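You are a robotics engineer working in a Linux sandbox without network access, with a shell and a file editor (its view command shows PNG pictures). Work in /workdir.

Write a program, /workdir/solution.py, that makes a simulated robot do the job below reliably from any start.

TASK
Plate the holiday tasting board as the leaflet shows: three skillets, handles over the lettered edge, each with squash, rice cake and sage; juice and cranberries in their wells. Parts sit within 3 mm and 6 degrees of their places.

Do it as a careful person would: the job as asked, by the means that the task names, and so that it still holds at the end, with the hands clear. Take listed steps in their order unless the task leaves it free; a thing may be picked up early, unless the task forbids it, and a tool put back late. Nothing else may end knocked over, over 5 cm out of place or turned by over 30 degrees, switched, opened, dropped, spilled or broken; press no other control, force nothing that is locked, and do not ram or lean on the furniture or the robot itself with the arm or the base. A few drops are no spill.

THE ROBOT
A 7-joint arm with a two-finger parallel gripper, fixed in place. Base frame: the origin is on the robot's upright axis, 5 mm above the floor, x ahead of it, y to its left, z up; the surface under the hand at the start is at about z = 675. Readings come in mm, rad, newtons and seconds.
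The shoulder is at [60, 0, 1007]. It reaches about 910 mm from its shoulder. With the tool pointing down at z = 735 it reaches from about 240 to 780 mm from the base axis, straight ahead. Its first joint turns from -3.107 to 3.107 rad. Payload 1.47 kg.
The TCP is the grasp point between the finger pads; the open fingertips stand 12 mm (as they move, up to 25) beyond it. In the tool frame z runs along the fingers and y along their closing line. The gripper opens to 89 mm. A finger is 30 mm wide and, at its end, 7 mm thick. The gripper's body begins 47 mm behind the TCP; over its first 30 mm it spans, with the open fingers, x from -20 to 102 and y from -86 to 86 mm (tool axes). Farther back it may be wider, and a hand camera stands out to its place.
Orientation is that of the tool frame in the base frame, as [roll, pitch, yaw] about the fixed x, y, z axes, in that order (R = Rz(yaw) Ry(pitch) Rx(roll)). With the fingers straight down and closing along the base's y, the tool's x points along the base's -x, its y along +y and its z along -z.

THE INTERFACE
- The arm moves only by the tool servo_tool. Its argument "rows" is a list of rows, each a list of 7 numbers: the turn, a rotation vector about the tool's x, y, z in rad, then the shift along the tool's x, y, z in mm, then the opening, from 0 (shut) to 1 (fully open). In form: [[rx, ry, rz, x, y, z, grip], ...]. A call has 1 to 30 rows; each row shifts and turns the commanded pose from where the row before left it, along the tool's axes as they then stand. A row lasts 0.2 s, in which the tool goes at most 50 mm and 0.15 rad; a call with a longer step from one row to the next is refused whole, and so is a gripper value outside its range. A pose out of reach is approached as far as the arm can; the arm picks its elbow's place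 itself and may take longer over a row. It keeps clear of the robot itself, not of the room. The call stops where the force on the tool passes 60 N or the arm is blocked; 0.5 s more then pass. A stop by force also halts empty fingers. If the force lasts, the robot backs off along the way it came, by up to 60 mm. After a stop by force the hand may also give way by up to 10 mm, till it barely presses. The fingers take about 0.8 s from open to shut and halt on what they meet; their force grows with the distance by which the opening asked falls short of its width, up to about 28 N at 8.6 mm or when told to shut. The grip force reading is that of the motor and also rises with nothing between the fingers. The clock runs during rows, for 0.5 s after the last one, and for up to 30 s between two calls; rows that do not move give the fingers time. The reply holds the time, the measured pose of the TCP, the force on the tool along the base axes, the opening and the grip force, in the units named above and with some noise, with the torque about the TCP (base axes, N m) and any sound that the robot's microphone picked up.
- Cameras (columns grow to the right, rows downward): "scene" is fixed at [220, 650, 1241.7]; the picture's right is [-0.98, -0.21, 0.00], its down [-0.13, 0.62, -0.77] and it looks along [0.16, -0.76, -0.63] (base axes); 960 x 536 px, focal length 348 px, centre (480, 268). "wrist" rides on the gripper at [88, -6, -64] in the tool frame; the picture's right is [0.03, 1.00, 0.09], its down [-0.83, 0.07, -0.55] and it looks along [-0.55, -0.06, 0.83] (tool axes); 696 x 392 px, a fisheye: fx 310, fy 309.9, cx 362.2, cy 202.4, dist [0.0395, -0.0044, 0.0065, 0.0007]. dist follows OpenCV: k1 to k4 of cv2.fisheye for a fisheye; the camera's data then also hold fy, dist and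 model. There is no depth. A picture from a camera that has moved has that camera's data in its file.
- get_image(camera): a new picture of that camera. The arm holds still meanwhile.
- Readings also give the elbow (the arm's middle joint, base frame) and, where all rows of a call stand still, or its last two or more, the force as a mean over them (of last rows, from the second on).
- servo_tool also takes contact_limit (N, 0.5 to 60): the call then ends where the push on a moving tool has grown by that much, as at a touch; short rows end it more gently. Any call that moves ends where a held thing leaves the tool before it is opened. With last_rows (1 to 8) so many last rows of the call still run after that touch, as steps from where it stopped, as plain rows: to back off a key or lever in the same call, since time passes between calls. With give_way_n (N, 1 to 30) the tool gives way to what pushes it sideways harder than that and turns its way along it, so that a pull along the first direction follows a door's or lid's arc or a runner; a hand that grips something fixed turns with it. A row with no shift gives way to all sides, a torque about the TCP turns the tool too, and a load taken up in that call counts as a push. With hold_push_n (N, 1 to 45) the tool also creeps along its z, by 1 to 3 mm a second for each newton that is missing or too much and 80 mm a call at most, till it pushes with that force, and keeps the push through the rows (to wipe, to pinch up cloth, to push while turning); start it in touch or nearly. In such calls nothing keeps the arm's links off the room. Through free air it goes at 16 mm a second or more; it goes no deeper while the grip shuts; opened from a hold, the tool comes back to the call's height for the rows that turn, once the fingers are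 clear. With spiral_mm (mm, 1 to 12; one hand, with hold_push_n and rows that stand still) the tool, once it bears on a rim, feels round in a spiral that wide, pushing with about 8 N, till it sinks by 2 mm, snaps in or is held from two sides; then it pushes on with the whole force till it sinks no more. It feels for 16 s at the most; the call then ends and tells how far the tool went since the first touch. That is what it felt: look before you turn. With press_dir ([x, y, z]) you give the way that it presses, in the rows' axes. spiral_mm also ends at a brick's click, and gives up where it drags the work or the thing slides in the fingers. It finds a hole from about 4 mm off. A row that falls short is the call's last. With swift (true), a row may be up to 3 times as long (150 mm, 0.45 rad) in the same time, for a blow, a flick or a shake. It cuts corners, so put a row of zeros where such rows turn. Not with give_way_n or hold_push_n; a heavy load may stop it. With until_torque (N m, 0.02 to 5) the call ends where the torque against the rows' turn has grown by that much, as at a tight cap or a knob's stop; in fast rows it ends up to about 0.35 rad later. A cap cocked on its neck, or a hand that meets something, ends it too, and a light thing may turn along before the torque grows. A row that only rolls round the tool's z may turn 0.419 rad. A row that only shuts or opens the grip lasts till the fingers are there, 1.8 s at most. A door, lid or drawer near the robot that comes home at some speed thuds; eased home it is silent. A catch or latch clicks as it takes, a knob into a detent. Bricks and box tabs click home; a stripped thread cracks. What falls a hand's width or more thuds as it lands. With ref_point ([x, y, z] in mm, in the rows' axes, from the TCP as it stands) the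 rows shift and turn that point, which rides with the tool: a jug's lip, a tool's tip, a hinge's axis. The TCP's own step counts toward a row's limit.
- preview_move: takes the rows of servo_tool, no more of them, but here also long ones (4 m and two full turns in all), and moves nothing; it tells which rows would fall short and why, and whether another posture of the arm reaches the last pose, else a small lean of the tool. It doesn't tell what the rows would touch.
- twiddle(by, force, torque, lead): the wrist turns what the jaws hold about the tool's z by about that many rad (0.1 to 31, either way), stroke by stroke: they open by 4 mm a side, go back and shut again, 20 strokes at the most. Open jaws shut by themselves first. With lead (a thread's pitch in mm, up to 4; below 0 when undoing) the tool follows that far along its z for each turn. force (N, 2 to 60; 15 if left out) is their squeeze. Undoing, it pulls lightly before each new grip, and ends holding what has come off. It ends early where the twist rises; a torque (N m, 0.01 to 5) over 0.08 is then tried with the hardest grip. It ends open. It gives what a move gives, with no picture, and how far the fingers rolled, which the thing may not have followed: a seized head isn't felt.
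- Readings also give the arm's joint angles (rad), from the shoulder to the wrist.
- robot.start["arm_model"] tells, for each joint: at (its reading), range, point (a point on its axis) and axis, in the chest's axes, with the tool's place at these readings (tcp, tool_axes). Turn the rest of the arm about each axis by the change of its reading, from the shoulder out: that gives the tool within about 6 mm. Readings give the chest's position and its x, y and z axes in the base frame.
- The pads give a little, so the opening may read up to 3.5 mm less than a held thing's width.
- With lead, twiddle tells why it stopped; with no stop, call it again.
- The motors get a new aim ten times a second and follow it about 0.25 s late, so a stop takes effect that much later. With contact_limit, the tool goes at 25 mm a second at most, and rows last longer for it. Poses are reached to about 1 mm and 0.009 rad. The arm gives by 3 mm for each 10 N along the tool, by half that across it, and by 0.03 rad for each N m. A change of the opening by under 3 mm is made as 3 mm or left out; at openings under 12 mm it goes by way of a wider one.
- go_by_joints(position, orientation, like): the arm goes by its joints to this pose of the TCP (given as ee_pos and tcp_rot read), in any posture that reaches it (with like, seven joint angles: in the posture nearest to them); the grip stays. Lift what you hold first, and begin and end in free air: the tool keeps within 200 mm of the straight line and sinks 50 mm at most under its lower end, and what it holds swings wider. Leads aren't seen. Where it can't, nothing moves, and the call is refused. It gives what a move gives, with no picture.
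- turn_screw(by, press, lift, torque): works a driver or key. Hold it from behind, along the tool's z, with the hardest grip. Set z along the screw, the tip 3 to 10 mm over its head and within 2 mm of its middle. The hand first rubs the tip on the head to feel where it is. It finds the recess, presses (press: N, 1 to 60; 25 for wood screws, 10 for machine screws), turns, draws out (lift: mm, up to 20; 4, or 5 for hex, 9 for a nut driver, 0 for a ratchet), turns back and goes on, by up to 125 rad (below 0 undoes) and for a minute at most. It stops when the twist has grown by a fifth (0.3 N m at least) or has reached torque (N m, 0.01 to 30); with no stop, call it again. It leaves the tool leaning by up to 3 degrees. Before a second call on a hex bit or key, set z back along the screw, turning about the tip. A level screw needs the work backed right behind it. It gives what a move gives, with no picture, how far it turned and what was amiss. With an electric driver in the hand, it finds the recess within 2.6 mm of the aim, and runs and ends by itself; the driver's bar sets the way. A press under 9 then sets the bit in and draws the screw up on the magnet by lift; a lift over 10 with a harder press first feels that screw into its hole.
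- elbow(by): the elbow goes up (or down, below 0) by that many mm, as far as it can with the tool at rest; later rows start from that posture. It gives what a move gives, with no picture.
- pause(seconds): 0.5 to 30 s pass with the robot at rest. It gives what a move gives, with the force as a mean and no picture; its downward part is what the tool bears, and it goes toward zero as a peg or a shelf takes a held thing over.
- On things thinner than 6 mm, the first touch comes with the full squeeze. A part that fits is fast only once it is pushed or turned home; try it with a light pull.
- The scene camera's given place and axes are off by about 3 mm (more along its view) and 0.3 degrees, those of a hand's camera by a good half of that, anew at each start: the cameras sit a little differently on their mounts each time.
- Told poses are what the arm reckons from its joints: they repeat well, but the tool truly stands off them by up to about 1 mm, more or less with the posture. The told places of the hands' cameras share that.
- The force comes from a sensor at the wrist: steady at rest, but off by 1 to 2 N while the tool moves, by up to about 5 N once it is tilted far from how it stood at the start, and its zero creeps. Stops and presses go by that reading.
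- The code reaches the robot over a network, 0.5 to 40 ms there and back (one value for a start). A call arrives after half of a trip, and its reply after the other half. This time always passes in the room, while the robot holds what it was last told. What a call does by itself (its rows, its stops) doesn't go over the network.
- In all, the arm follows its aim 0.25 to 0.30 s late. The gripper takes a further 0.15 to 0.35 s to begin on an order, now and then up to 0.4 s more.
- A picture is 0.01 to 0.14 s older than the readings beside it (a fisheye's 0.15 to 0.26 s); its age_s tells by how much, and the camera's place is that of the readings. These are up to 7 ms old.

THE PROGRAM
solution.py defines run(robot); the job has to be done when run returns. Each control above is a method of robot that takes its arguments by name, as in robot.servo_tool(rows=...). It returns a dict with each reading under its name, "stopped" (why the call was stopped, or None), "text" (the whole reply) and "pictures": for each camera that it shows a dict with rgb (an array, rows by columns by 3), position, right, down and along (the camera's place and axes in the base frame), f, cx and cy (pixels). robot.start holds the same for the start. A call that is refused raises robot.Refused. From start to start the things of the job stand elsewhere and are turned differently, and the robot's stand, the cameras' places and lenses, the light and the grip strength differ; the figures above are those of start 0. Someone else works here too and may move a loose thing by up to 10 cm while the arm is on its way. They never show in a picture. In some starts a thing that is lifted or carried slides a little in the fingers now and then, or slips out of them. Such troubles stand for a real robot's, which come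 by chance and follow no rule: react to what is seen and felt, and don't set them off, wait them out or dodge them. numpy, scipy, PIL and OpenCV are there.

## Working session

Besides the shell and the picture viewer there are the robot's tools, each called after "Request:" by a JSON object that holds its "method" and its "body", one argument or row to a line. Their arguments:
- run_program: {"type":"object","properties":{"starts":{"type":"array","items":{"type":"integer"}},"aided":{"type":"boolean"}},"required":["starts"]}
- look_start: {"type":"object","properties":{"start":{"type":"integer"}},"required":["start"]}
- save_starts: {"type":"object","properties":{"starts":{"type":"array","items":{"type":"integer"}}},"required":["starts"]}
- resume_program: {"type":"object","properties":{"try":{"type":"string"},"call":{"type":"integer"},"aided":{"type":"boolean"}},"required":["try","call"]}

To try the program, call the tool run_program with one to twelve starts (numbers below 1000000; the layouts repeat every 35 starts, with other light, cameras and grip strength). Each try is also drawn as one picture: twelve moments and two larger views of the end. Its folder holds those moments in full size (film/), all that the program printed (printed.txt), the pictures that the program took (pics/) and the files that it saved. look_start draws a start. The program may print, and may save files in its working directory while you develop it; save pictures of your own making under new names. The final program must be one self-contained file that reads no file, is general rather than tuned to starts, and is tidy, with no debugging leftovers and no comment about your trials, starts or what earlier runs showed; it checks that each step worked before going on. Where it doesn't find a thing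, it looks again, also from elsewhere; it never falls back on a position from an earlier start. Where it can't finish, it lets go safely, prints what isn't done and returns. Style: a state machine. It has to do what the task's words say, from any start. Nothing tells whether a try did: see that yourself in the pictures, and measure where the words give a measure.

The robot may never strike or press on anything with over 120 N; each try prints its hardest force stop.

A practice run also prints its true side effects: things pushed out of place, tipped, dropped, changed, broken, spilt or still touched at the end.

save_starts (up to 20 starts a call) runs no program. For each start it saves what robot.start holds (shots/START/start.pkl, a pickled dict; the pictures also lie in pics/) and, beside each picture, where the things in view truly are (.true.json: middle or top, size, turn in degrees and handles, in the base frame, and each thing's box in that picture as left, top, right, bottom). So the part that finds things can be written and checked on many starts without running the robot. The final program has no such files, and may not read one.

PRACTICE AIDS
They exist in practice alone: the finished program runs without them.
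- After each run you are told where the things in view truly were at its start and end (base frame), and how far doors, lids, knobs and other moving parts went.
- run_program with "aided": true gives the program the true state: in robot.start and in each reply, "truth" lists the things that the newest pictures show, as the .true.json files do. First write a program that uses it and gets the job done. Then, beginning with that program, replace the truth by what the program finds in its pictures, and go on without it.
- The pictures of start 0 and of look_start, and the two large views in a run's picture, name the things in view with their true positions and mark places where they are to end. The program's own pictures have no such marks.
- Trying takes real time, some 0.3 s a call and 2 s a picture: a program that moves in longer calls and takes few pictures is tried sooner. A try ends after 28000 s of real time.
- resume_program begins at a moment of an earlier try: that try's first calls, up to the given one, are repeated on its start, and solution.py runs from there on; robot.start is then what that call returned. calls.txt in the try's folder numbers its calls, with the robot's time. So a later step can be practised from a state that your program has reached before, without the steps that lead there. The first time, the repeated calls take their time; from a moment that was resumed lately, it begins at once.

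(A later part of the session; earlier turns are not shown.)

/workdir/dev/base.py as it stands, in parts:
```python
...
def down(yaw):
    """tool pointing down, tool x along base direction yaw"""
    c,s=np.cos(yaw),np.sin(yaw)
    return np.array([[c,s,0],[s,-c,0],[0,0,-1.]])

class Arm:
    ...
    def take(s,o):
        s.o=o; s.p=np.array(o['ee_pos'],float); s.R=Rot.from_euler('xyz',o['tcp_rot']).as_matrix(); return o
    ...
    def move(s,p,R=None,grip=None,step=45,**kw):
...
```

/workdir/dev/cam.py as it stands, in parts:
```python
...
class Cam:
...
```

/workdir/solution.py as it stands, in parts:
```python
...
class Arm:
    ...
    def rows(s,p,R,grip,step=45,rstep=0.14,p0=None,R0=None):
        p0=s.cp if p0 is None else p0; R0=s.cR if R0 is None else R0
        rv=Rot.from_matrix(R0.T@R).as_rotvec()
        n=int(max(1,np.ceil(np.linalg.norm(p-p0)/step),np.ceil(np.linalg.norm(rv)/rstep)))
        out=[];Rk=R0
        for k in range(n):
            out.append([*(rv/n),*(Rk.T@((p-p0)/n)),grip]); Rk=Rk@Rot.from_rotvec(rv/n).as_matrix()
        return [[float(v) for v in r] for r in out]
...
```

View /tmp/a.png

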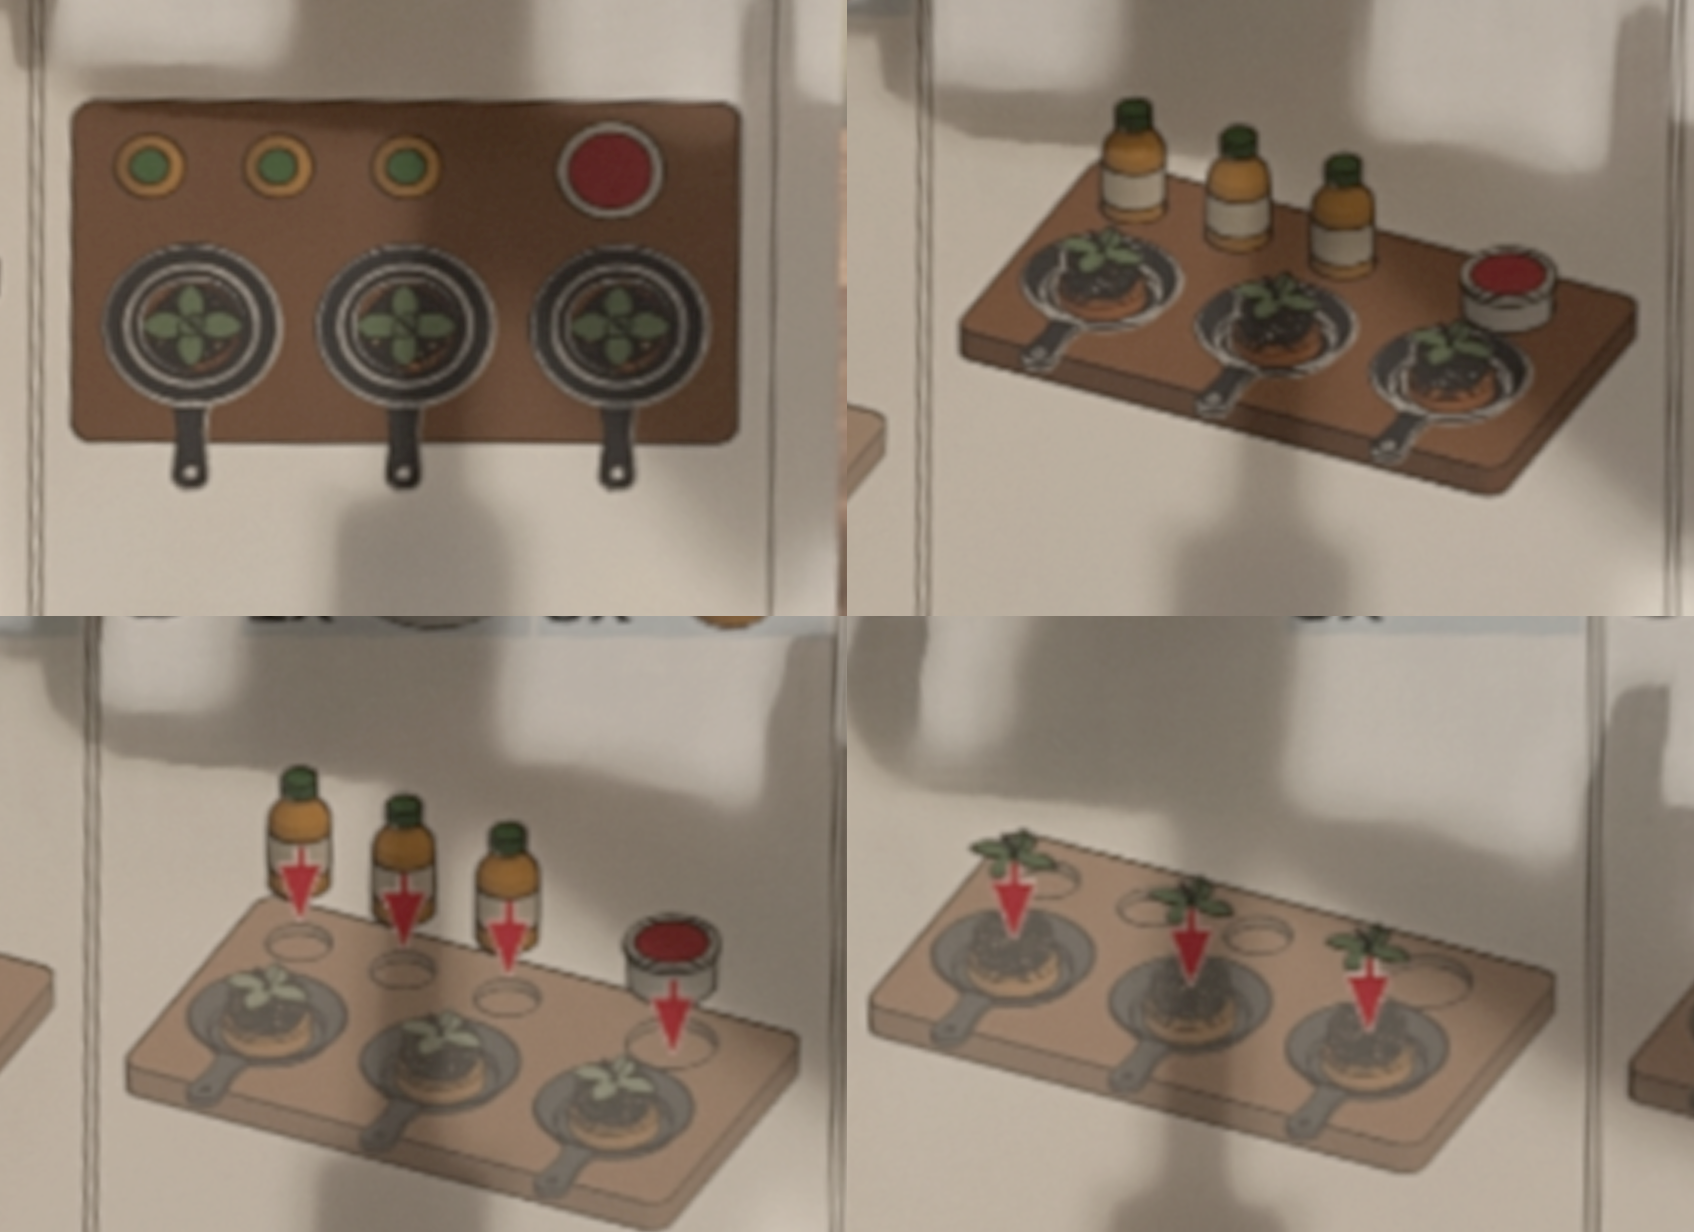

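View /tmp/b.png

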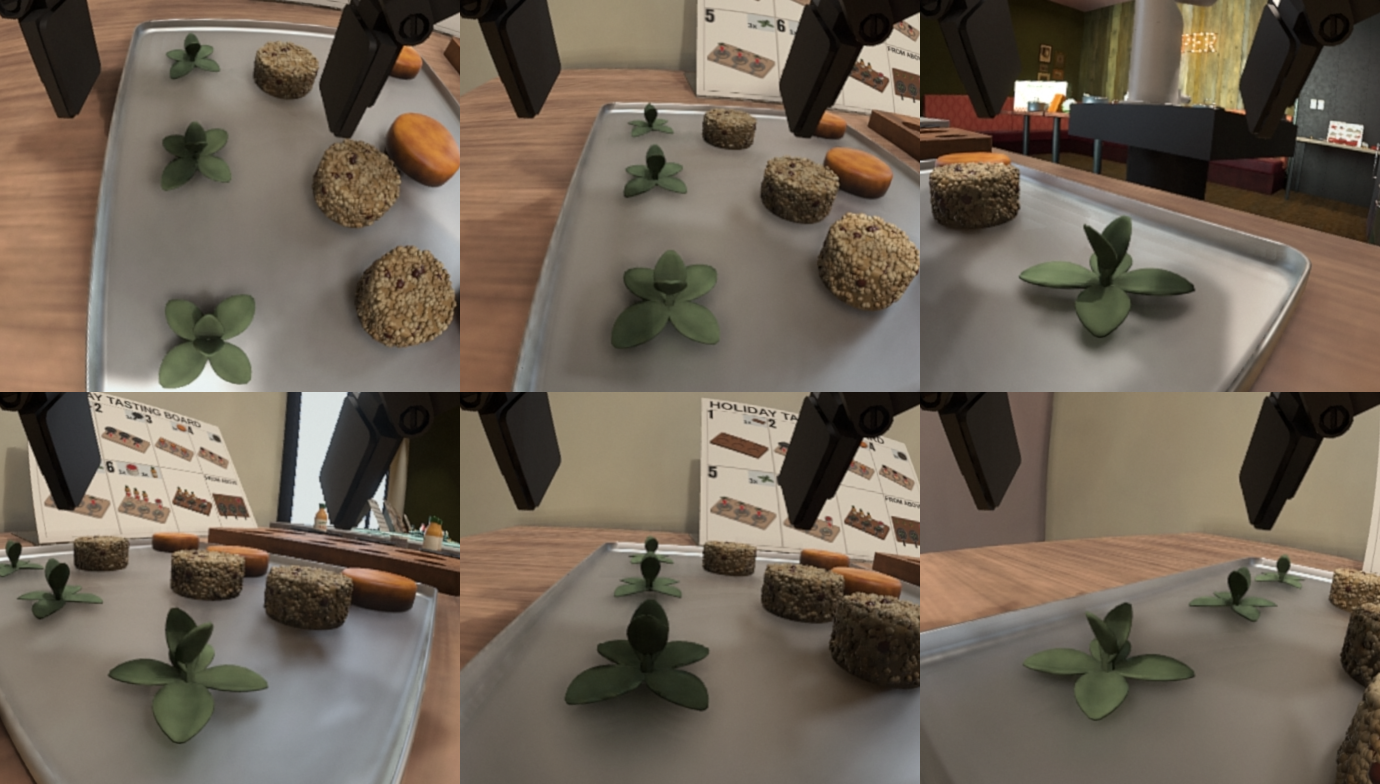

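View /workdir/runs/003_start4/pics/000_scene.png

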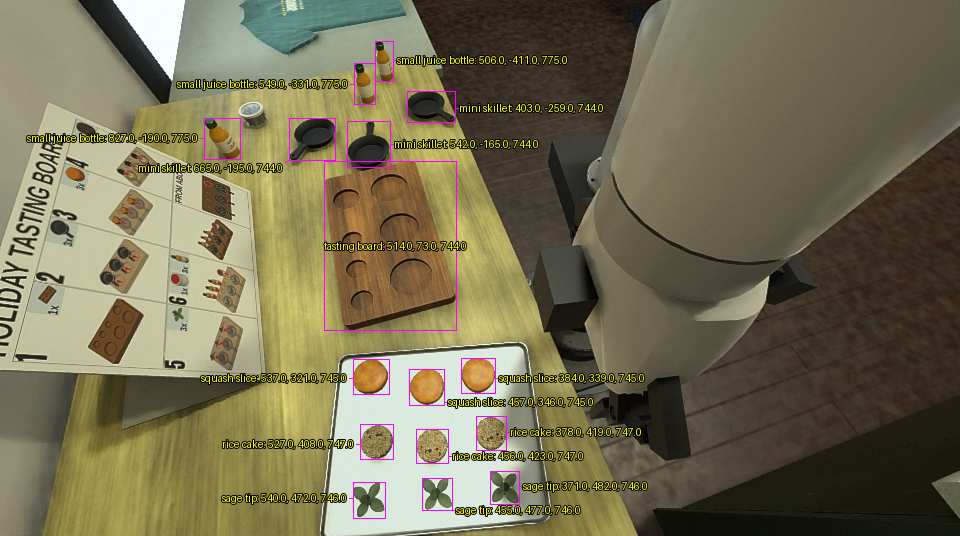

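```bash
cd /workdir; python3 -c "
import json,numpy as np
for s in range(12):
    T=json.load(open(f'shots/{s}/pics/000_scene.true.json'))['things']
    r=[(round(np.hypot(t['centre'][0]-60,t['centre'][1])),t['name'].split()[-1][:4]) for t in T]
    az=[np.degrees(np.arctan2(t['centre'][1],t['centre'][0]-60)) for t in T]
    print(s,len(T),set(t['tilt'] for t in T),sorted(r)[:2],sorted(r)[-4:],round(min(az)),round(max(az)))
    for f in ('scene','wrist'):
      for t in json.load(open(f'shots/{s}/pics/000_{f}.true.json'))['things']:
        if t['name'].split()[-1] not in ('board','skillet','bottle','slice','cake','tip'): print('    ',t['name'],t['centre'],t['size'],t['yaw'],t['foot_top_z'])
"
cat dev/base.py > solution.py; cat >> solution.py <<'EOF'
def run(robot):
    a=Arm(robot)
    shots=[]
    def show(tag): 
        o=a.o; print(tag,o['time'],o['ee_pos'],o['ft_force'],'open',o['opening'],'ff',o['finger_force'],o['stopped'],{k:v for k,v in o.items() if 'sound' in k})
    def grip(mm,n=1):
        a.grip=mm/89; a.take(robot.servo_tool(rows=[[0,0,0,0,0,0,a.grip]]*n)); show(f'grip {mm}')
    def pic():
        o=robot.get_image(camera='wrist'); o['read']=a.o; shots.append(o)
    a.take(robot.go_by_joints(position=[500,-100,850],orientation=[np.pi,0,0],like=[0.,0.2,0,1.8,0,1.2,0])); a.cp=a.p.copy();a.cR=a.R.copy()
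    for w in (89,70,55,45,35,20,10,0):
        a.move([520,-110,708],down(np.pi/2)); grip(w)
        a.move([520,-110,684],step=1,contact_limit=3); show('touch')
        a.take(robot.pause(seconds=0.5)); show('  rest')
    a.move([520,-110,800]); 
    a.move([431,231,800],down(np.pi/2),grip=62/89)
    a.move([431,231,704])
    for w in (53,49.5,53,48.5,53,47.5,53,46.5):
        grip(w)
    pic()
    a.move([431,231,740]); grip(46.5,3); pic()
    a.move([431,231,704]); grip(60)
    a.move([431,231,760]);a.move([586,335,760],down(0.9));a.move([586,335,706])
    for w in (46,41.5,46,40.5,46,39.5,46,38.5):
        grip(w)
    pic()
    a.move([586,335,740]); grip(38.5,3); pic()
    a.move([586,335,706]); grip(50);a.move([586,335,760])
    a.move([429,372,760],down(np.radians(3)));grip(25);a.move([429,372,711])
    for w in (20,16,13,10,7):
        grip(w)
    pic()
    a.move([429,372,740]); grip(7,3); pic()
    a.move([429,372,711]); grip(20);a.move([429,372,760]); pic()
    pickle.dump(shots,open('shots.pkl','wb'))
EOF
```

```text
0 16 {0} [(436, 'skil'), (437, 'slic')] [(624, 'cake'), (669, 'tip'), (703, 'skil'), (759, 'bott')] -40 45
1 16 {0} [(327, 'slic'), (352, 'cake')] [(530, 'tip'), (588, 'skil'), (633, 'bott'), (735, 'bott')] -63 31
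2 16 {0} [(445, 'slic'), (501, 'cake')] [(690, 'tip'), (720, 'bott'), (726, 'skil'), (789, 'bott')] -58 28
3 16 {0} [(434, 'boar'), (465, 'skil')] [(645, 'cake'), (649, 'tip'), (702, 'tip'), (803, 'bott')] -55 37
4 16 {0} [(430, 'skil'), (460, 'boar')] [(620, 'cake'), (636, 'skil'), (673, 'tip'), (790, 'bott')] -43 57
5 16 {0} [(256, 'bott'), (342, 'skil')] [(685, 'cake'), (687, 'tip'), (725, 'tip'), (772, 'tip')] -58 46
6 16 {0} [(272, 'bott'), (388, 'skil')] [(666, 'cake'), (672, 'tip'), (687, 'skil'), (728, 'tip')] -13 98
7 16 {0} [(394, 'skil'), (484, 'slic')] [(664, 'slic'), (699, 'tip'), (743, 'skil'), (778, 'bott')] -56 32
8 16 {0} [(301, 'skil'), (420, 'bott')] [(673, 'tip'), (674, 'cake'), (709, 'tip'), (755, 'tip')] -31 66
9 16 {0} [(309, 'skil'), (321, 'bott')] [(684, 'bott'), (685, 'tip'), (716, 'cake'), (751, 'tip')] -35 53
10 16 {0} [(366, 'boar'), (395, 'skil')] [(636, 'tip'), (715, 'bott'), (732, 'bott'), (783, 'skil')] -70 37
11 16 {0} [(388, 'skil'), (419, 'slic')] [(587, 'cake'), (638, 'tip'), (691, 'skil'), (752, 'bott')] -53 38
```

Request:
{"method": "run_program", "body": {
  "starts": [0],
  "aided": true
}}

```text
start 0: the program ran to its end; ended at 111 s after 84 calls; force stops 0; side effects: none; picture: runs/005_start0/film.png
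truly, at the start (base frame, mm): tasting board middle [550.0, 43.0, 686.0], turned 4.0 degrees; mini skillet middle [447.0, -200.0, 686.0], turned -4.0 degrees; small juice bottle middle [490.0, -288.0, 718.0], turned 100.0 degrees; squash slice middle [431.0, 231.0, 686.0], turned 158.0 degrees; rice cake middle [444.0, 293.0, 688.0], turned -74.0 degrees; sage tip middle [429.0, 372.0, 688.0], turned -42.0 degrees; mini skillet middle [581.0, -206.0, 686.0], turned 2.0 degrees; small juice bottle middle [492.0, -362.0, 718.0], turned -1.0 degrees; squash slice middle [532.0, 252.0, 686.0], turned 39.0 degrees; rice cake middle [500.0, 307.0, 688.0], turned -29.0 degrees; sage tip middle [514.0, 384.0, 688.0], turned -34.0 degrees; mini skillet middle [733.0, -203.0, 686.0], turned -84.0 degrees; small juice bottle middle [766.0, -280.0, 718.0], turned -121.0 degrees; squash slice middle [637.0, 236.0, 686.0], turned 77.0 degrees; rice cake middle [586.0, 335.0, 688.0], turned -52.0 degrees; sage tip middle [599.0, 396.0, 688.0], turned -26.0 degrees
truly, at the end (base frame, mm): tasting board middle [550.0, 43.0, 686.0], turned 4.0 degrees; mini skillet middle [447.0, -200.0, 686.0], turned -4.0 degrees; small juice bottle middle [490.0, -288.0, 718.0], turned 100.0 degrees; squash slice middle [433.0, 233.0, 686.0], turned 157.0 degrees; rice cake middle [455.0, 297.0, 688.0], turned -73.0 degrees; sage tip middle [437.0, 373.0, 688.0], turned -42.0 degrees; small juice bottle middle [492.0, -362.0, 718.0], turned -1.0 degrees; squash slice middle [544.0, 256.0, 686.0], turned 40.0 degrees; rice cake middle [511.0, 311.0, 688.0], turned -29.0 degrees; sage tip middle [522.0, 387.0, 688.0], turned -34.0 degrees; squash slice middle [649.0, 241.0, 686.0], turned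 78.0 degrees; rice cake middle [593.0, 343.0, 688.0], turned -51.0 degrees; sage tip middle [606.0, 399.0, 688.0], turned -26.0 degrees; cranberry pot middle [576.0, -339.0, 692.0], turned -91.0 degrees; baking tray middle [536.0, 310.0, 680.0], turned -82.0 degrees
, 0.1, -0.1] open 0.0 ff 22.8 None {}
touch 55.0 [520.0, -110.0, 698.9] [-0.1, 0.1, 0.1] open 0.0 ff 23.0 stopped in row 11: the force on the tool changed by as much as was asked; the commanded pose now lies on the row's line, as far along as the tool got {}
  rest 56.1 [520.1, -110.0, 698.9] [0.0, 0.3, -0.1] open 0.0 ff 23.1 None {}
grip 53 61.8 [431.2, 232.1, 707.0] [-2.2, 0.5, 9.6] open 54.1 ff 2.4 None {}
grip 49.5 62.9 [430.7, 232.4, 707.5] [-2.3, 0.0, 10.6] open 50.4 ff 2.9 None {}
grip 53 65.1 [432.0, 232.6, 708.1] [0.1, 0.2, 0.2] open 53.3 ff 0.0 None {}
grip 48.5 66.1 [432.0, 232.7, 708.4] [-0.2, 0.3, 0.8] open 48.4 ff 0.2 None {}
grip 53 67.2 [432.0, 232.7, 708.4] [0.1, 0.3, 0.1] open 52.5 ff 0.2 None {}
grip 47.5 68.4 [432.0, 232.7, 708.5] [-0.3, 0.2, 0.4] open 47.6 ff 1.1 None {}
grip 53 69.6 [432.0, 232.7, 708.4] [0.2, 0.2, 0.1] open 52.8 ff 0.1 None {}
grip 46.5 70.8 [431.9, 232.7, 708.5] [-0.4, 0.2, 0.4] open 47.6 ff 2.2 None {}
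grip 46.5 72.9 [430.5, 230.5, 739.4] [0.3, 0.1, -0.2] open 47.6 ff 2.3 None {}
grip 60 75.7 [432.9, 231.8, 708.6] [0.4, 0.5, -0.2] open 59.5 ff 0.0 None {}
grip 46 80.5 [585.6, 335.3, 706.1] [0.2, 0.1, 0.4] open 45.5 ff 0.1 None {}
grip 41.5 81.5 [585.6, 335.4, 706.1] [0.1, 0.2, 0.3] open 41.6 ff 0.0 None {}
grip 46 82.7 [585.6, 335.3, 706.1] [0.1, 0.2, 0.3] open 45.5 ff 0.0 None {}
grip 40.5 83.8 [585.6, 335.3, 706.1] [0.1, 0.3, 0.4] open 40.3 ff 0.1 None {}
grip 46 84.8 [585.6, 335.4, 706.1] [0.1, 0.2, 0.3] open 45.5 ff 0.1 None {}
grip 39.5 86.0 [585.6, 335.3, 706.1] [0.1, 0.1, 0.3] open 39.5 ff 0.0 None {}
grip 46 87.2 [585.6, 335.4, 706.1] [0.2, 0.1, 0.2] open 45.5 ff 0.1 None {}
grip 38.5 88.3 [585.6, 335.4, 706.2] [0.1, 0.1, 0.4] open 38.7 ff 1.0 None {}
grip 38.5 90.5 [585.8, 334.9, 740.5] [0.4, 0.2, -0.3] open 38.7 ff 0.7 None {}
grip 50 94.0 [585.6, 335.0, 706.1] [0.4, 0.2, 0.1] open 49.9 ff 0.1 None {}
grip 25 98.6 [429.1, 372.0, 759.6] [0.7, 0.1, 0.0] open 24.7 ff 0.0 None {}
grip 20 100.5 [428.9, 372.6, 710.8] [0.6, 0.6, 0.4] open 20.0 ff 0.0 None {}
grip 16 101.8 [428.9, 372.6, 710.8] [0.7, 0.4, 0.2] open 16.1 ff 0.0 None {}
grip 13 103.1 [428.9, 372.6, 710.8] [0.5, 0.3, 0.2] open 12.7 ff 0.1 None {}
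grip 10 104.4 [428.9, 372.6, 710.8] [0.5, 0.5, 0.4] open 10.4 ff 1.5 None {}
grip 7 105.6 [428.9, 372.6, 710.8] [0.5, 0.6, 0.2] open 10.4 ff 10.7 None {}
grip 7 107.7 [429.1, 372.1, 740.2] [0.5, 0.4, 0.1] open 10.4 ff 10.7 None {}
grip 20 109.9 [428.4, 372.5, 711.0] [0.3, 0.1, 0.2] open 20.0 ff 0.1 None {}
```

```bash
cd /workdir; cut -c1-110 runs/005_start0/printed.txt | sed -n 1,24p;  python3 -c "
import pickle,cv2,numpy as np,sys
sys.path.insert(0,'dev')
from cam import Cam
S=pickle.load(open('runs/005_start0/shots.pkl','rb'))
C=[Cam(s['pictures']['wrist']) for s in S]
names=set()
for s in S:
    print(s['read']['ee_pos'],[(t['name'],t['centre'],t['yaw'],t['tilt']) for t in s['truth'] if np.linalg.norm(np.array(t['centre'][:2])-s['read']['ee_pos'][:2])<20])
    for t in s['truth']:
        if t['name'] not in names and t['name'][0] in 'cb': names.add(t['name']); print(t)
I=[c.rgb[::-1,::-1,::-1][:300,100:560] for c in C]
cv2.imwrite('/tmp/b.png',np.vstack([np.hstack(I[:3]),np.hstack(I[3:6])]))
"
```

```text
grip 89 7.3 [519.9, -109.5, 708.4] [0.1, 0.0, 0.3] open 88.9 ff 0.0 None {}
touch 12.6 [520.5, -110.0, 686.7] [-0.2, -0.1, 0.3] open 88.9 ff 0.1 stopped in row 24: the force on the tool 
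  rest 13.7 [520.7, -109.9, 686.8] [-0.2, 0.1, 0.1] open 88.9 ff 0.1 None {}
grip 70 15.9 [519.6, -109.8, 708.0] [0.0, 0.1, 0.0] open 69.9 ff 0.1 None {}
touch 19.9 [520.3, -109.3, 693.2] [0.1, 0.0, 0.4] open 69.9 ff 0.7 stopped in row 17: the force on the tool ch
  rest 21.0 [519.1, -109.8, 693.5] [-0.3, -0.1, -0.1] open 69.9 ff 0.0 None {}
grip 55 22.9 [519.3, -110.8, 707.6] [0.2, 0.1, 0.1] open 54.9 ff 0.2 None {}
touch 26.2 [519.6, -110.6, 696.8] [0.1, -0.3, 0.3] open 54.9 ff 0.2 stopped in row 14: the force on the tool c
  rest 27.3 [519.6, -110.4, 696.9] [-0.2, -0.1, 0.2] open 54.9 ff 0.0 None {}
grip 45 29.0 [519.4, -109.4, 708.2] [0.3, 0.0, 0.1] open 44.7 ff 0.0 None {}
touch 32.0 [519.9, -109.5, 698.2] [-0.2, 0.1, 0.7] open 44.7 ff 0.1 stopped in row 12: the force on the tool c
  rest 33.0 [520.0, -109.5, 698.2] [-0.1, -0.1, 0.5] open 44.7 ff 0.1 None {}
grip 35 35.1 [519.3, -110.3, 707.6] [0.1, 0.1, -0.1] open 34.8 ff 0.1 None {}
touch 38.2 [520.3, -110.6, 699.2] [0.2, 0.1, 0.7] open 34.8 ff 0.1 stopped in row 12: the force on the tool ch
  rest 39.2 [520.2, -110.6, 699.2] [0.0, 0.1, 0.6] open 34.8 ff 0.0 None {}
grip 20 41.1 [519.0, -109.4, 707.9] [0.2, 0.3, -0.1] open 20.0 ff 0.1 None {}
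touch 43.7 [519.4, -109.8, 699.8] [0.1, 0.0, 0.1] open 20.0 ff 0.1 stopped in row 10: the force on the tool ch
  rest 44.7 [519.4, -109.8, 699.8] [0.0, 0.0, 0.2] open 20.0 ff 0.0 None {}
grip 10 46.6 [520.7, -110.4, 708.3] [0.1, 0.7, 0.0] open 9.9 ff 0.1 None {}
touch 49.3 [520.4, -110.0, 699.8] [0.1, 0.2, 0.6] open 9.9 ff 0.0 stopped in row 11: the force on the tool cha
  rest 50.4 [520.4, -109.9, 699.8] [0.3, 0.1, 0.3] open 9.9 ff 0.0 None {}
grip 0 52.3 [520.0, -110.3, 707.4] [0.5, 0.1, -0.1] open 0.0 ff 22.8 None {}
touch 55.0 [520.0, -110.0, 698.9] [-0.1, 0.1, 0.1] open 0.0 ff 23.0 stopped in row 11: the force on the tool c
  rest 56.1 [520.1, -110.0, 698.9] [0.0, 0.3, -0.1] open 0.0 ff 23.1 None {}
[431.9, 232.7, 708.5] [('squash slice', [432.0, 233.0, 686.0], 157.0, 0)]
[430.5, 230.5, 739.4] [('squash slice', [431.0, 231.0, 717.0], 157.0, 0)]
[585.6, 335.4, 706.2] [('rice cake', [593.0, 344.0, 688.0], -51.0, 0)]
[585.8, 334.9, 740.5] [('rice cake', [593.0, 343.0, 722.0], -51.0, 0)]
[428.9, 372.6, 710.8] [('sage tip', [437.0, 373.0, 688.0], -42.0, 0)]
[429.1, 372.1, 740.2] [('sage tip', [437.0, 373.0, 717.0], -42.0, 0)]
[428.7, 372.5, 759.8] [('sage tip', [437.0, 373.0, 688.0], -42.0, 0)]
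```

View /tmp/b.png

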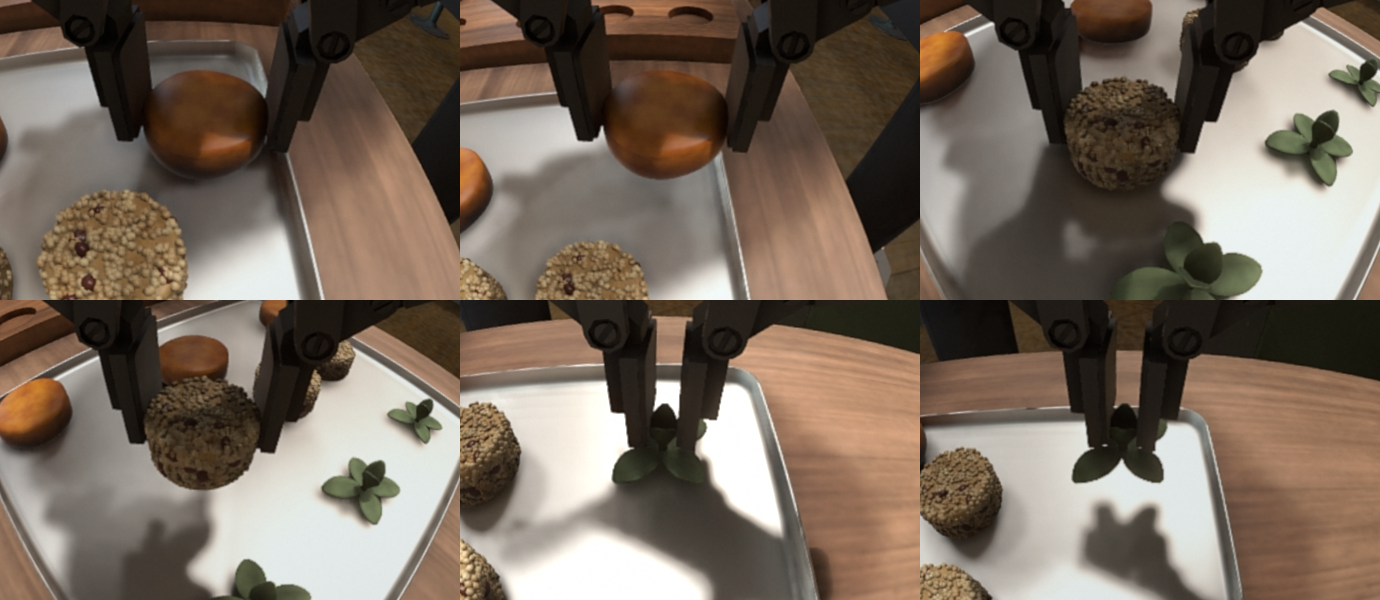

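View /workdir/runs/005_start0/film.png

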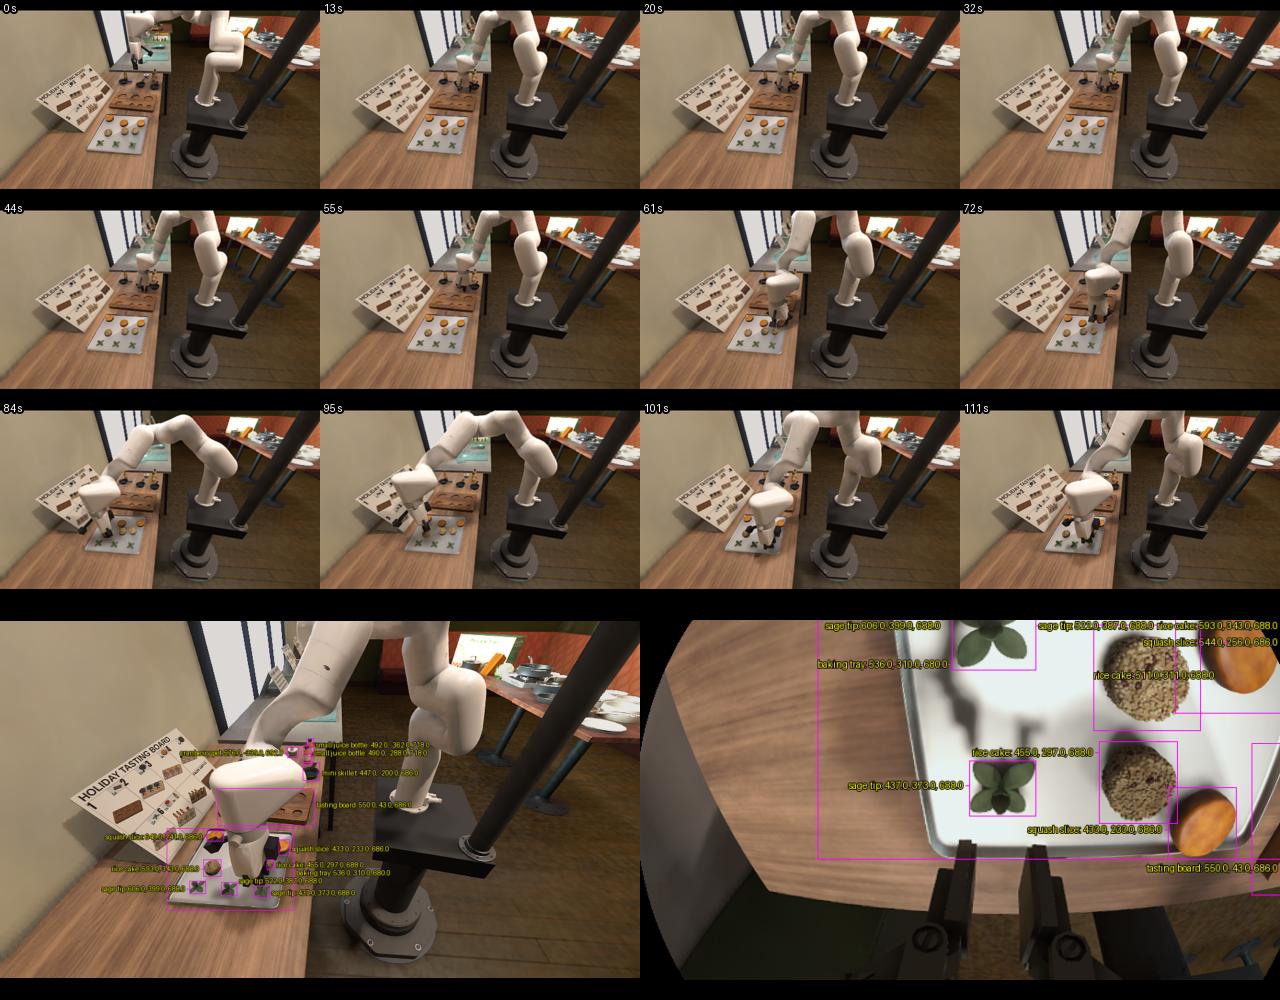

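```bash
cd /workdir
cat > dev/base.py <<'EOF'
import numpy as np, cv2, pickle, time
from scipy.spatial.transform import Rotation as Rot
SH=np.array([60.,0.])
def rot(yaw,pitch=0,roll=0):
    c,s=np.cos(yaw),np.sin(yaw)
    return np.array([[c,s,0],[s,-c,0],[0,0,-1.]])@Rot.from_euler('YX',[pitch,roll]).as_matrix()
def wrap(a): return (a+np.pi)%(2*np.pi)-np.pi
def azim(p): return np.arctan2(p[1],p[0]-60)
def tip(w): return 25.3-55+np.sqrt(55**2-((w-18.3)/2)**2)
class Arm:
    def __init__(s,robot):
        s.r=robot; s.take(robot.start); s.grip=89.; s.sync(); s.shots=[]
    def take(s,o):
        s.o=o; s.p=np.array(o['ee_pos'],float); s.R=Rot.from_euler('xyz',o['tcp_rot']).as_matrix(); return o
    def sync(s):
        y,p,r=Rot.from_matrix(np.diag([1.,-1,-1])@s.R).as_euler('ZYX'); y=-y
        ref=azim(s.p)-s.o['joint angles'][6]
        s.c=np.array([*s.p,ref+wrap(y-ref),p,r])
    def move(s,p,yaw=None,pitch=None,roll=None,grip=None,step=45,**kw):
        if yaw is None: ang=s.c[3:]
        else: ang=[azim(p)+wrap(yaw-azim(p)),pitch or 0,roll or 0]
        g=np.array([*p,*ang],float)
        if grip is not None: s.grip=grip
        d=g-s.c
        n=int(max(1,np.ceil(np.linalg.norm(d[:3])/step),np.ceil(np.abs(d[3:]).sum()/0.145)))
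        P=[s.c+d*k/n for k in range(n+1)]; rows=[]
        for a,b in zip(P,P[1:]):
            Ra=rot(*a[3:]); rows.append([float(v) for v in (*Rot.from_matrix(Ra.T@rot(*b[3:])).as_rotvec(),*(Ra.T@(b-a)[:3]),min(1,s.grip/89))])
        for i in range(0,len(rows),30):
            o=s.take(s.r.servo_tool(rows=rows[i:i+30],**kw))
            if o['stopped']:
                s.sync(); return o
        s.c=g
        if np.linalg.norm(s.p-g[:3])>5: print('SHORT',g.round(2),o['text']); s.sync()
        return o
    def jaws(s,w,n=1):
        s.grip=w; return s.take(s.r.servo_tool(rows=[[0,0,0,0,0,0,w/89]]*n))
    def joints(s,p,yaw,pitch=0):
        o=s.take(s.r.go_by_joints(position=[float(v) for v in p],orientation=[float(v) for v in Rot.from_matrix(rot(yaw,pitch)).as_euler('xyz')],like=[float(azim(p)),0,0,2,0,1,float(wrap(azim(p)-yaw))])); s.sync(); return o
    def pic(s,tag='',cam='wrist'):
        o=s.r.get_image(camera=cam); o['read']={k:v for k,v in s.o.items() if k not in('pictures','truth')}; o['tag']=tag; s.shots.append(o); return o
    def aim(s,target,dist,yaw,pitch):
        R=rot(yaw,pitch); p=np.array(target)-R@(np.array([88,-6,-64])+dist*np.array([-.55,0,.83]))
        return s.move(p,yaw,pitch)
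    def save(s): pickle.dump(s.shots,open('shots.pkl','wb'))
EOF
cat dev/base.py > solution.py; cat >> solution.py <<'EOF'
def run(robot):
    a=Arm(robot); T=robot.start['truth']
    a.shots.append(dict(robot.start,tag='start',read={k:v for k,v in robot.start.items() if k!='pictures'}))
    z0=a.p[2]; az0=azim(a.p)
    pol=lambda r,az,z:[60+r*np.cos(az),r*np.sin(az),z]
    a.joints(pol(430,az0,z0),az0,0.3); print(a.o['joint angles'])
    azs=[azim(t['centre']) for t in T]
    b=T[0]; zt=b['foot_top_z'][0]
    for k,az in enumerate(np.arange(min(azs)-0.2,max(azs)+0.3,0.26)):
        if k%2: a.move(pol(410,az,zt+235),az,0.42)
        else: a.move(pol(530,az,zt+235),az,0.8)
        a.pic('survey'); print(a.o['joint angles'])
    c=np.array(b['centre']); az=azim(c)
    a.move(pol(450,(az+azim(a.p))/2,zt+235),az,0.4)
    for dy,pitch in ((0,0.55),(1.5,0.0),(2.7,0.2),(-1.5,0.2)):
        a.aim(c,290,az+dy,pitch); a.pic('board'); print(a.o['joint angles'],a.p)
    a.move(pol(450,az,zt+235),az,0.4)
    if abs(z0-922)<3:
        for c,dist in (([581,-195,690],150),([576,-339,700],170)):
            for dy,pitch in ((0,0.55),(1.5,0.0),(2.7,0.0)):
                a.move([*a.p[:2],830]); a.aim(c,260,azim(c)+dy,pitch);a.aim(c,dist+(50 if dy==2.7 else 0),azim(c)+dy,pitch); a.pic('close')
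        a.move([*a.p[:2],830])
        for c,dist,yaw,pitch in (([733,-203,690],170,1.57,-0.7),([766,-280,720],170,1.57,-0.7),([576,-339,700],170,0,-0.6),([490,-288,720],170,0,-0.6),([532,252,686],170,-1.57,-0.6)):
            a.move([*a.p[:2],830]); a.aim(np.array(c)+[0,0,100],dist,yaw,pitch); a.aim(c,dist,yaw,pitch); a.pic('side')
        for c in ([532,270,690],[514,384,685],[429,372,685]):
            a.move([*a.p[:2],830]); a.aim(c,230,azim(c),0.58); a.aim(c,145,azim(c),0.58); a.pic('top')
        a.move([*a.p[:2],850])
        a.move(pol(500,0.7,900),0.7,0.5); a.move(pol(500,0.7,950),2.2,1.5);a.move(pol(500,0.7,950),2.2,2.5); a.pic('up')
    a.save()
EOF
```

```text
(no output)
```

Request:
{"method": "run_program", "body": {
  "starts": [0],
  "aided": true
}}

```text
start 0: the program ran to its end; ended at 122 s after 89 calls; force stops 0; side effects: none; picture: runs/006_start0/film.png
truly, at the start (base frame, mm): tasting board middle [550.0, 43.0, 686.0], turned 4.0 degrees; mini skillet middle [447.0, -200.0, 686.0], turned -4.0 degrees; small juice bottle middle [490.0, -288.0, 718.0], turned 100.0 degrees; squash slice middle [431.0, 231.0, 686.0], turned 158.0 degrees; rice cake middle [444.0, 293.0, 688.0], turned -74.0 degrees; sage tip middle [429.0, 372.0, 688.0], turned -42.0 degrees; mini skillet middle [581.0, -206.0, 686.0], turned 2.0 degrees; small juice bottle middle [492.0, -362.0, 718.0], turned -1.0 degrees; squash slice middle [532.0, 252.0, 686.0], turned 39.0 degrees; rice cake middle [500.0, 307.0, 688.0], turned -29.0 degrees; sage tip middle [514.0, 384.0, 688.0], turned -34.0 degrees; mini skillet middle [733.0, -203.0, 686.0], turned -84.0 degrees; small juice bottle middle [766.0, -280.0, 718.0], turned -121.0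 degrees; squash slice middle [637.0, 236.0, 686.0], turned 77.0 degrees; rice cake middle [586.0, 335.0, 688.0], turned -52.0 degrees; sage tip middle [599.0, 396.0, 688.0], turned -26.0 degrees
truly, at the end (base frame, mm): tasting board middle [550.0, 43.0, 686.0], turned 4.0 degrees; mini skillet middle [447.0, -200.0, 686.0], turned -4.0 degrees; squash slice middle [431.0, 231.0, 686.0], turned 158.0 degrees; rice cake middle [444.0, 293.0, 688.0], turned -74.0 degrees; sage tip middle [429.0, 372.0, 688.0], turned -42.0 degrees; mini skillet middle [581.0, -206.0, 686.0], turned 2.0 degrees; squash slice middle [532.0, 252.0, 686.0], turned 39.0 degrees; rice cake middle [500.0, 307.0, 688.0], turned -29.0 degrees; sage tip middle [514.0, 384.0, 688.0], turned -34.0 degrees; mini skillet middle [733.0, -203.0, 686.0], turned -84.0 degrees; small juice bottle middle [766.0, -280.0, 718.0], turned -121.0 degrees; squash slice middle [637.0, 236.0, 686.0], turned 77.0 degrees; rice cake middle [586.0, 335.0, 688.0], turned -52.0 degrees; sage tip middle [599.0, 396.0, 688.0], turned -26.0 degrees; cranberry pot middle [576.0, -339.0, 692.0], turned -91.0 degrees; baking tray middle [525.0, 306.0, 680.0], turned -82.0 degrees
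[-0.129, -0.253, -0.01, 2.546, -0.005, 0.555, 0.003]
[-0.325, 0.099, -0.654, 2.581, -0.318, -0.342, 0.291]
[-0.812, -0.36, 0.201, 2.742, 0.18, 0.332, -0.129]
[-0.253, 0.075, -0.134, 2.594, -0.047, -0.332, 0.044]
[0.075, -0.363, -0.218, 2.742, -0.199, 0.33, 0.14]
[-0.483, 0.096, 0.691, 2.587, 0.25, -0.339, -0.241]
[0.641, -0.367, -0.271, 2.744, -0.255, 0.332, 0.183]
[-0.042, 0.108, 0.803, 2.576, 0.379, -0.339, -0.354]
[1.15, -0.36, -0.257, 2.737, -0.239, 0.337, 0.171]
[0.557, -0.093, -0.564, 2.691, -0.384, -0.023, 0.272] [518.   34.9 874.8]
[2.403, -0.469, -2.082, 2.021, -0.513, 0.941, -0.997] [554.7 115.  863.7]
[2.07, -0.684, -1.787, 1.997, -0.59, 1.22, -2.241] [519.1  62.  874.3]
[2.454, -0.243, -2.328, 2.115, -0.489, 0.899, 1.836] [550.    8.2 874.9]
SHORT [ 6.2407e+02 -3.4500e+02  8.6053e+02  0.0000e+00 -6.0000e-01  0.0000e+00] time: 86.3
ee_pos: [759.5, -233.3, 835.0]
tcp_rot: [3.138, 0.688, 1.44]
ft_force: [0.9, -0.1, 0.0]
ft_torque: [-0.01, 0.09, -0.07]
opening: 88.9
finger_force: 0.0
joint angles: [2.906, -1.433, -2.269, 0.347, -1.545, 1.6, -1.391]
elbow: [355.9, -29.8, 1014.0]
out of reach, approached as far as the arm can: row 2 (row 2: the arm is stretched; short by 15.0 mm and 0.14 rad)
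joints allow a turn about the tool's z of: [4.363, -1.745]
chest position: [-0.0, -0.2, 1007.0]
chest axes: [[1.0, 0.0, 0.0], [0.0, 1.0, 0.0], [0.0, 0.0, 1.0]]
SHORT [ 6.2407e+02 -3.4500e+02  7.6053e+02  0.0000e+00 -6.0000e-01  0.0000e+00] time: 87.0
ee_pos: [756.7, -234.1, 834.1]
tcp_rot: [3.136, 0.687, 1.426]
ft_force: [0.6, -0.1, -0.2]
ft_torque: [-0.03, 0.07, -0.04]
opening: 88.9
finger_force: 0.0
joint angles: [2.937, -1.459, -2.274, 0.278, -1.543, 1.607, -1.41]
elbow: [357.0, -20.9, 1006.0]
out of reach, approached as far as the arm can: row 1 (row 1: the arm is stretched; short by 14.0 mm and 0.122 rad)
joints allow a turn about the tool's z of: [4.363, -1.745]
chest position: [-0.0, -0.2, 1007.0]
chest axes: [[1.0, 0.0, 0.0], [0.0, 1.0, 0.0], [0.0, 0.0, 1.0]]
```

Request:
{"method": "save_starts", "body": {
  "starts": [12,13,14,15,16,17,18,19,20,21,22,23,24]
}}

```text
shots/12: start.pkl, pics/000_scene.true.json, pics/000_wrist.true.json
shots/13: start.pkl, pics/000_scene.true.json, pics/000_wrist.true.json
shots/14: start.pkl, pics/000_scene.true.json, pics/000_wrist.true.json
shots/15: start.pkl, pics/000_scene.true.json, pics/000_wrist.true.json
shots/16: start.pkl, pics/000_scene.true.json, pics/000_wrist.true.json
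shots/17: start.pkl, pics/000_scene.true.json, pics/000_wrist.true.json
shots/18: start.pkl, pics/000_scene.true.json, pics/000_wrist.true.json
shots/19: start.pkl, pics/000_scene.true.json, pics/000_wrist.true.json
shots/20: start.pkl, pics/000_scene.true.json, pics/000_wrist.true.json
shots/21: start.pkl, pics/000_scene.true.json, pics/000_wrist.true.json
shots/22: start.pkl, pics/000_scene.true.json, pics/000_wrist.true.json
shots/23: start.pkl, pics/000_scene.true.json, pics/000_wrist.true.json
shots/24: start.pkl, pics/000_scene.true.json, pics/000_wrist.true.json
```

```bash
cd /workdir; python3 -c "
import json,numpy as np,pickle
for s in range(25):
    T=json.load(open(f'shots/{s}/pics/000_scene.true.json'))['things']
    d=pickle.load(open(f'shots/{s}/start.pkl','rb'))
    r=[(round(np.hypot(t['centre'][0]-60,t['centre'][1])),t['name'].split()[-1][:4]) for t in T]
    az=[np.degrees(np.arctan2(t['centre'][1],t['centre'][0]-60)) for t in T]
    b=T[0]
    far=[]
    for t,a in zip(T,az):
        rr=np.hypot(t['centre'][0]-60,t['centre'][1])
        if 'skil' in t['name'] and rr>690: far.append(f\"sk{rr:.0f}@{(t['yaw']-90-a+180)%360-180:.0f}\")
        if 'sage' in t['name'] and rr>715: far.append(f\"sage{rr:.0f}@{(t['yaw']+45-a+180)%360-180:.0f}\")
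        if t['name'][:2] in('sq','ri','sm') and rr>715: far.append(f\"{t['name'][:2]}{rr:.0f}\")
    print(s,len(T),max(t['tilt'] for t in T),'h',round(d['ee_pos'][2]-b['foot_top_z'][0]),'zt',b['foot_top_z'][0],'L',b['size'][0],'H',T[2]['size'][2],'b',r[0][0],round((b['yaw']-90-az[0]+180)%360-180),'min',*sorted(r)[0],'az',round(min(az)),round(max(az)),*far)
"
python3 -c "
import pickle,cv2,numpy as np,sys
sys.path.insert(0,'dev')
from cam import Cam
S=pickle.load(open('runs/006_start0/shots.pkl','rb'))
names=set()
for s in S:
    for t in s['truth']:
        if t['name'] not in names and t['name'][0] in 'cb': names.add(t['name']); print(t)
I=[s['pictures']['wrist']['rgb'][::-1,::-1,::-1] for s in S if s['tag'] in ('side',)]
I=[cv2.resize(i[90:290,184:484],None,fx=2.32,fy=2.32,interpolation=cv2.INTER_CUBIC) for i in I]
U=[s['pictures']['wrist']['rgb'][::-1,::-1,::-1] for s in S if s['tag'] in ('up','survey')]
cv2.imwrite('/tmp/b.png',np.vstack([np.hstack(I[:2]),np.hstack(I[3:5]),np.hstack([U[2],U[-1]])]))
"
```

```text
0 16 0 h 248 zt 674.0 L 318.0 H 87.0 b 492 -91 min 436 skil az -40 45 sk703@-157 sm759
1 16 0 h 311 zt 664.0 L 342.0 H 79.0 b 415 -74 min 327 slic az -63 31 sm735
2 16 0 h 250 zt 702.0 L 346.0 H 84.0 b 537 99 min 445 slic az -58 28 sm789 sm720 sk726@116
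3 16 0 h 252 zt 666.0 L 329.0 H 80.0 b 434 -71 min 434 boar az -55 37 sm803
4 16 0 h 281 zt 733.0 L 315.0 H 82.0 b 460 180 min 430 skil az -43 57 sm790
5 16 0 h 266 zt 799.0 L 361.0 H 95.0 b 471 -5 min 256 bott az -58 46 sage725@-59 sage772@-45
6 16 0 h 283 zt 832.0 L 365.0 H 88.0 b 434 -121 min 272 bott az -13 98 sage728@-36
7 16 0 h 299 zt 751.0 L 350.0 H 77.0 b 534 -165 min 394 skil az -56 32 sk743@-40 sm778
8 16 0 h 308 zt 812.0 L 360.0 H 86.0 b 533 168 min 301 skil az -31 66 sage755@-46
9 16 0 h 328 zt 731.0 L 313.0 H 78.0 b 479 180 min 309 skil az -35 53 ri716 sage751@-27
10 16 0 h 265 zt 767.0 L 331.0 H 89.0 b 366 158 min 366 boar az -70 37 sm715 sk783@21 sm732
11 16 0 h 282 zt 660.0 L 316.0 H 84.0 b 461 -173 min 388 skil az -53 38 sm752 sk691@-3
12 16 0 h 338 zt 663.0 L 345.0 H 86.0 b 397 -124 min 397 boar az -47 62
13 16 0 h 342 zt 753.0 L 364.0 H 97.0 b 415 -179 min 415 boar az -68 34 sm792 sm728
14 16 0 h 270 zt 660.0 L 310.0 H 78.0 b 389 -173 min 389 boar az -47 53 sk824@-137
15 16 0 h 327 zt 675.0 L 332.0 H 74.0 b 429 4 min 429 boar az -33 59 sm800
16 16 0 h 259 zt 776.0 L 348.0 H 82.0 b 505 176 min 336 skil az -39 55 sk825@8
17 16 0 h 278 zt 692.0 L 304.0 H 79.0 b 490 175 min 298 skil az -32 64 sm752 sage755@-39
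18 16 0 h 350 zt 702.0 L 311.0 H 84.0 b 490 -105 min 358 skil az -36 54
19 16 0 h 307 zt 726.0 L 349.0 H 86.0 b 389 171 min 204 bott az -60 60 sk773@1
20 16 0 h 318 zt 694.0 L 299.0 H 86.0 b 412 126 min 349 slic az -62 44
21 16 0 h 247 zt 695.0 L 324.0 H 85.0 b 432 170 min 261 skil az -62 36 sm785
22 16 0 h 258 zt 750.0 L 335.0 H 75.0 b 387 -15 min 387 boar az -59 42 sk740@10
23 16 0 h 256 zt 737.0 L 314.0 H 79.0 b 511 88 min 449 skil az -38 48 sm735
24 16 0 h 267 zt 829.0 L 359.0 H 98.0 b 374 90 min 374 boar az -63 40 sm759 sk831@22
```

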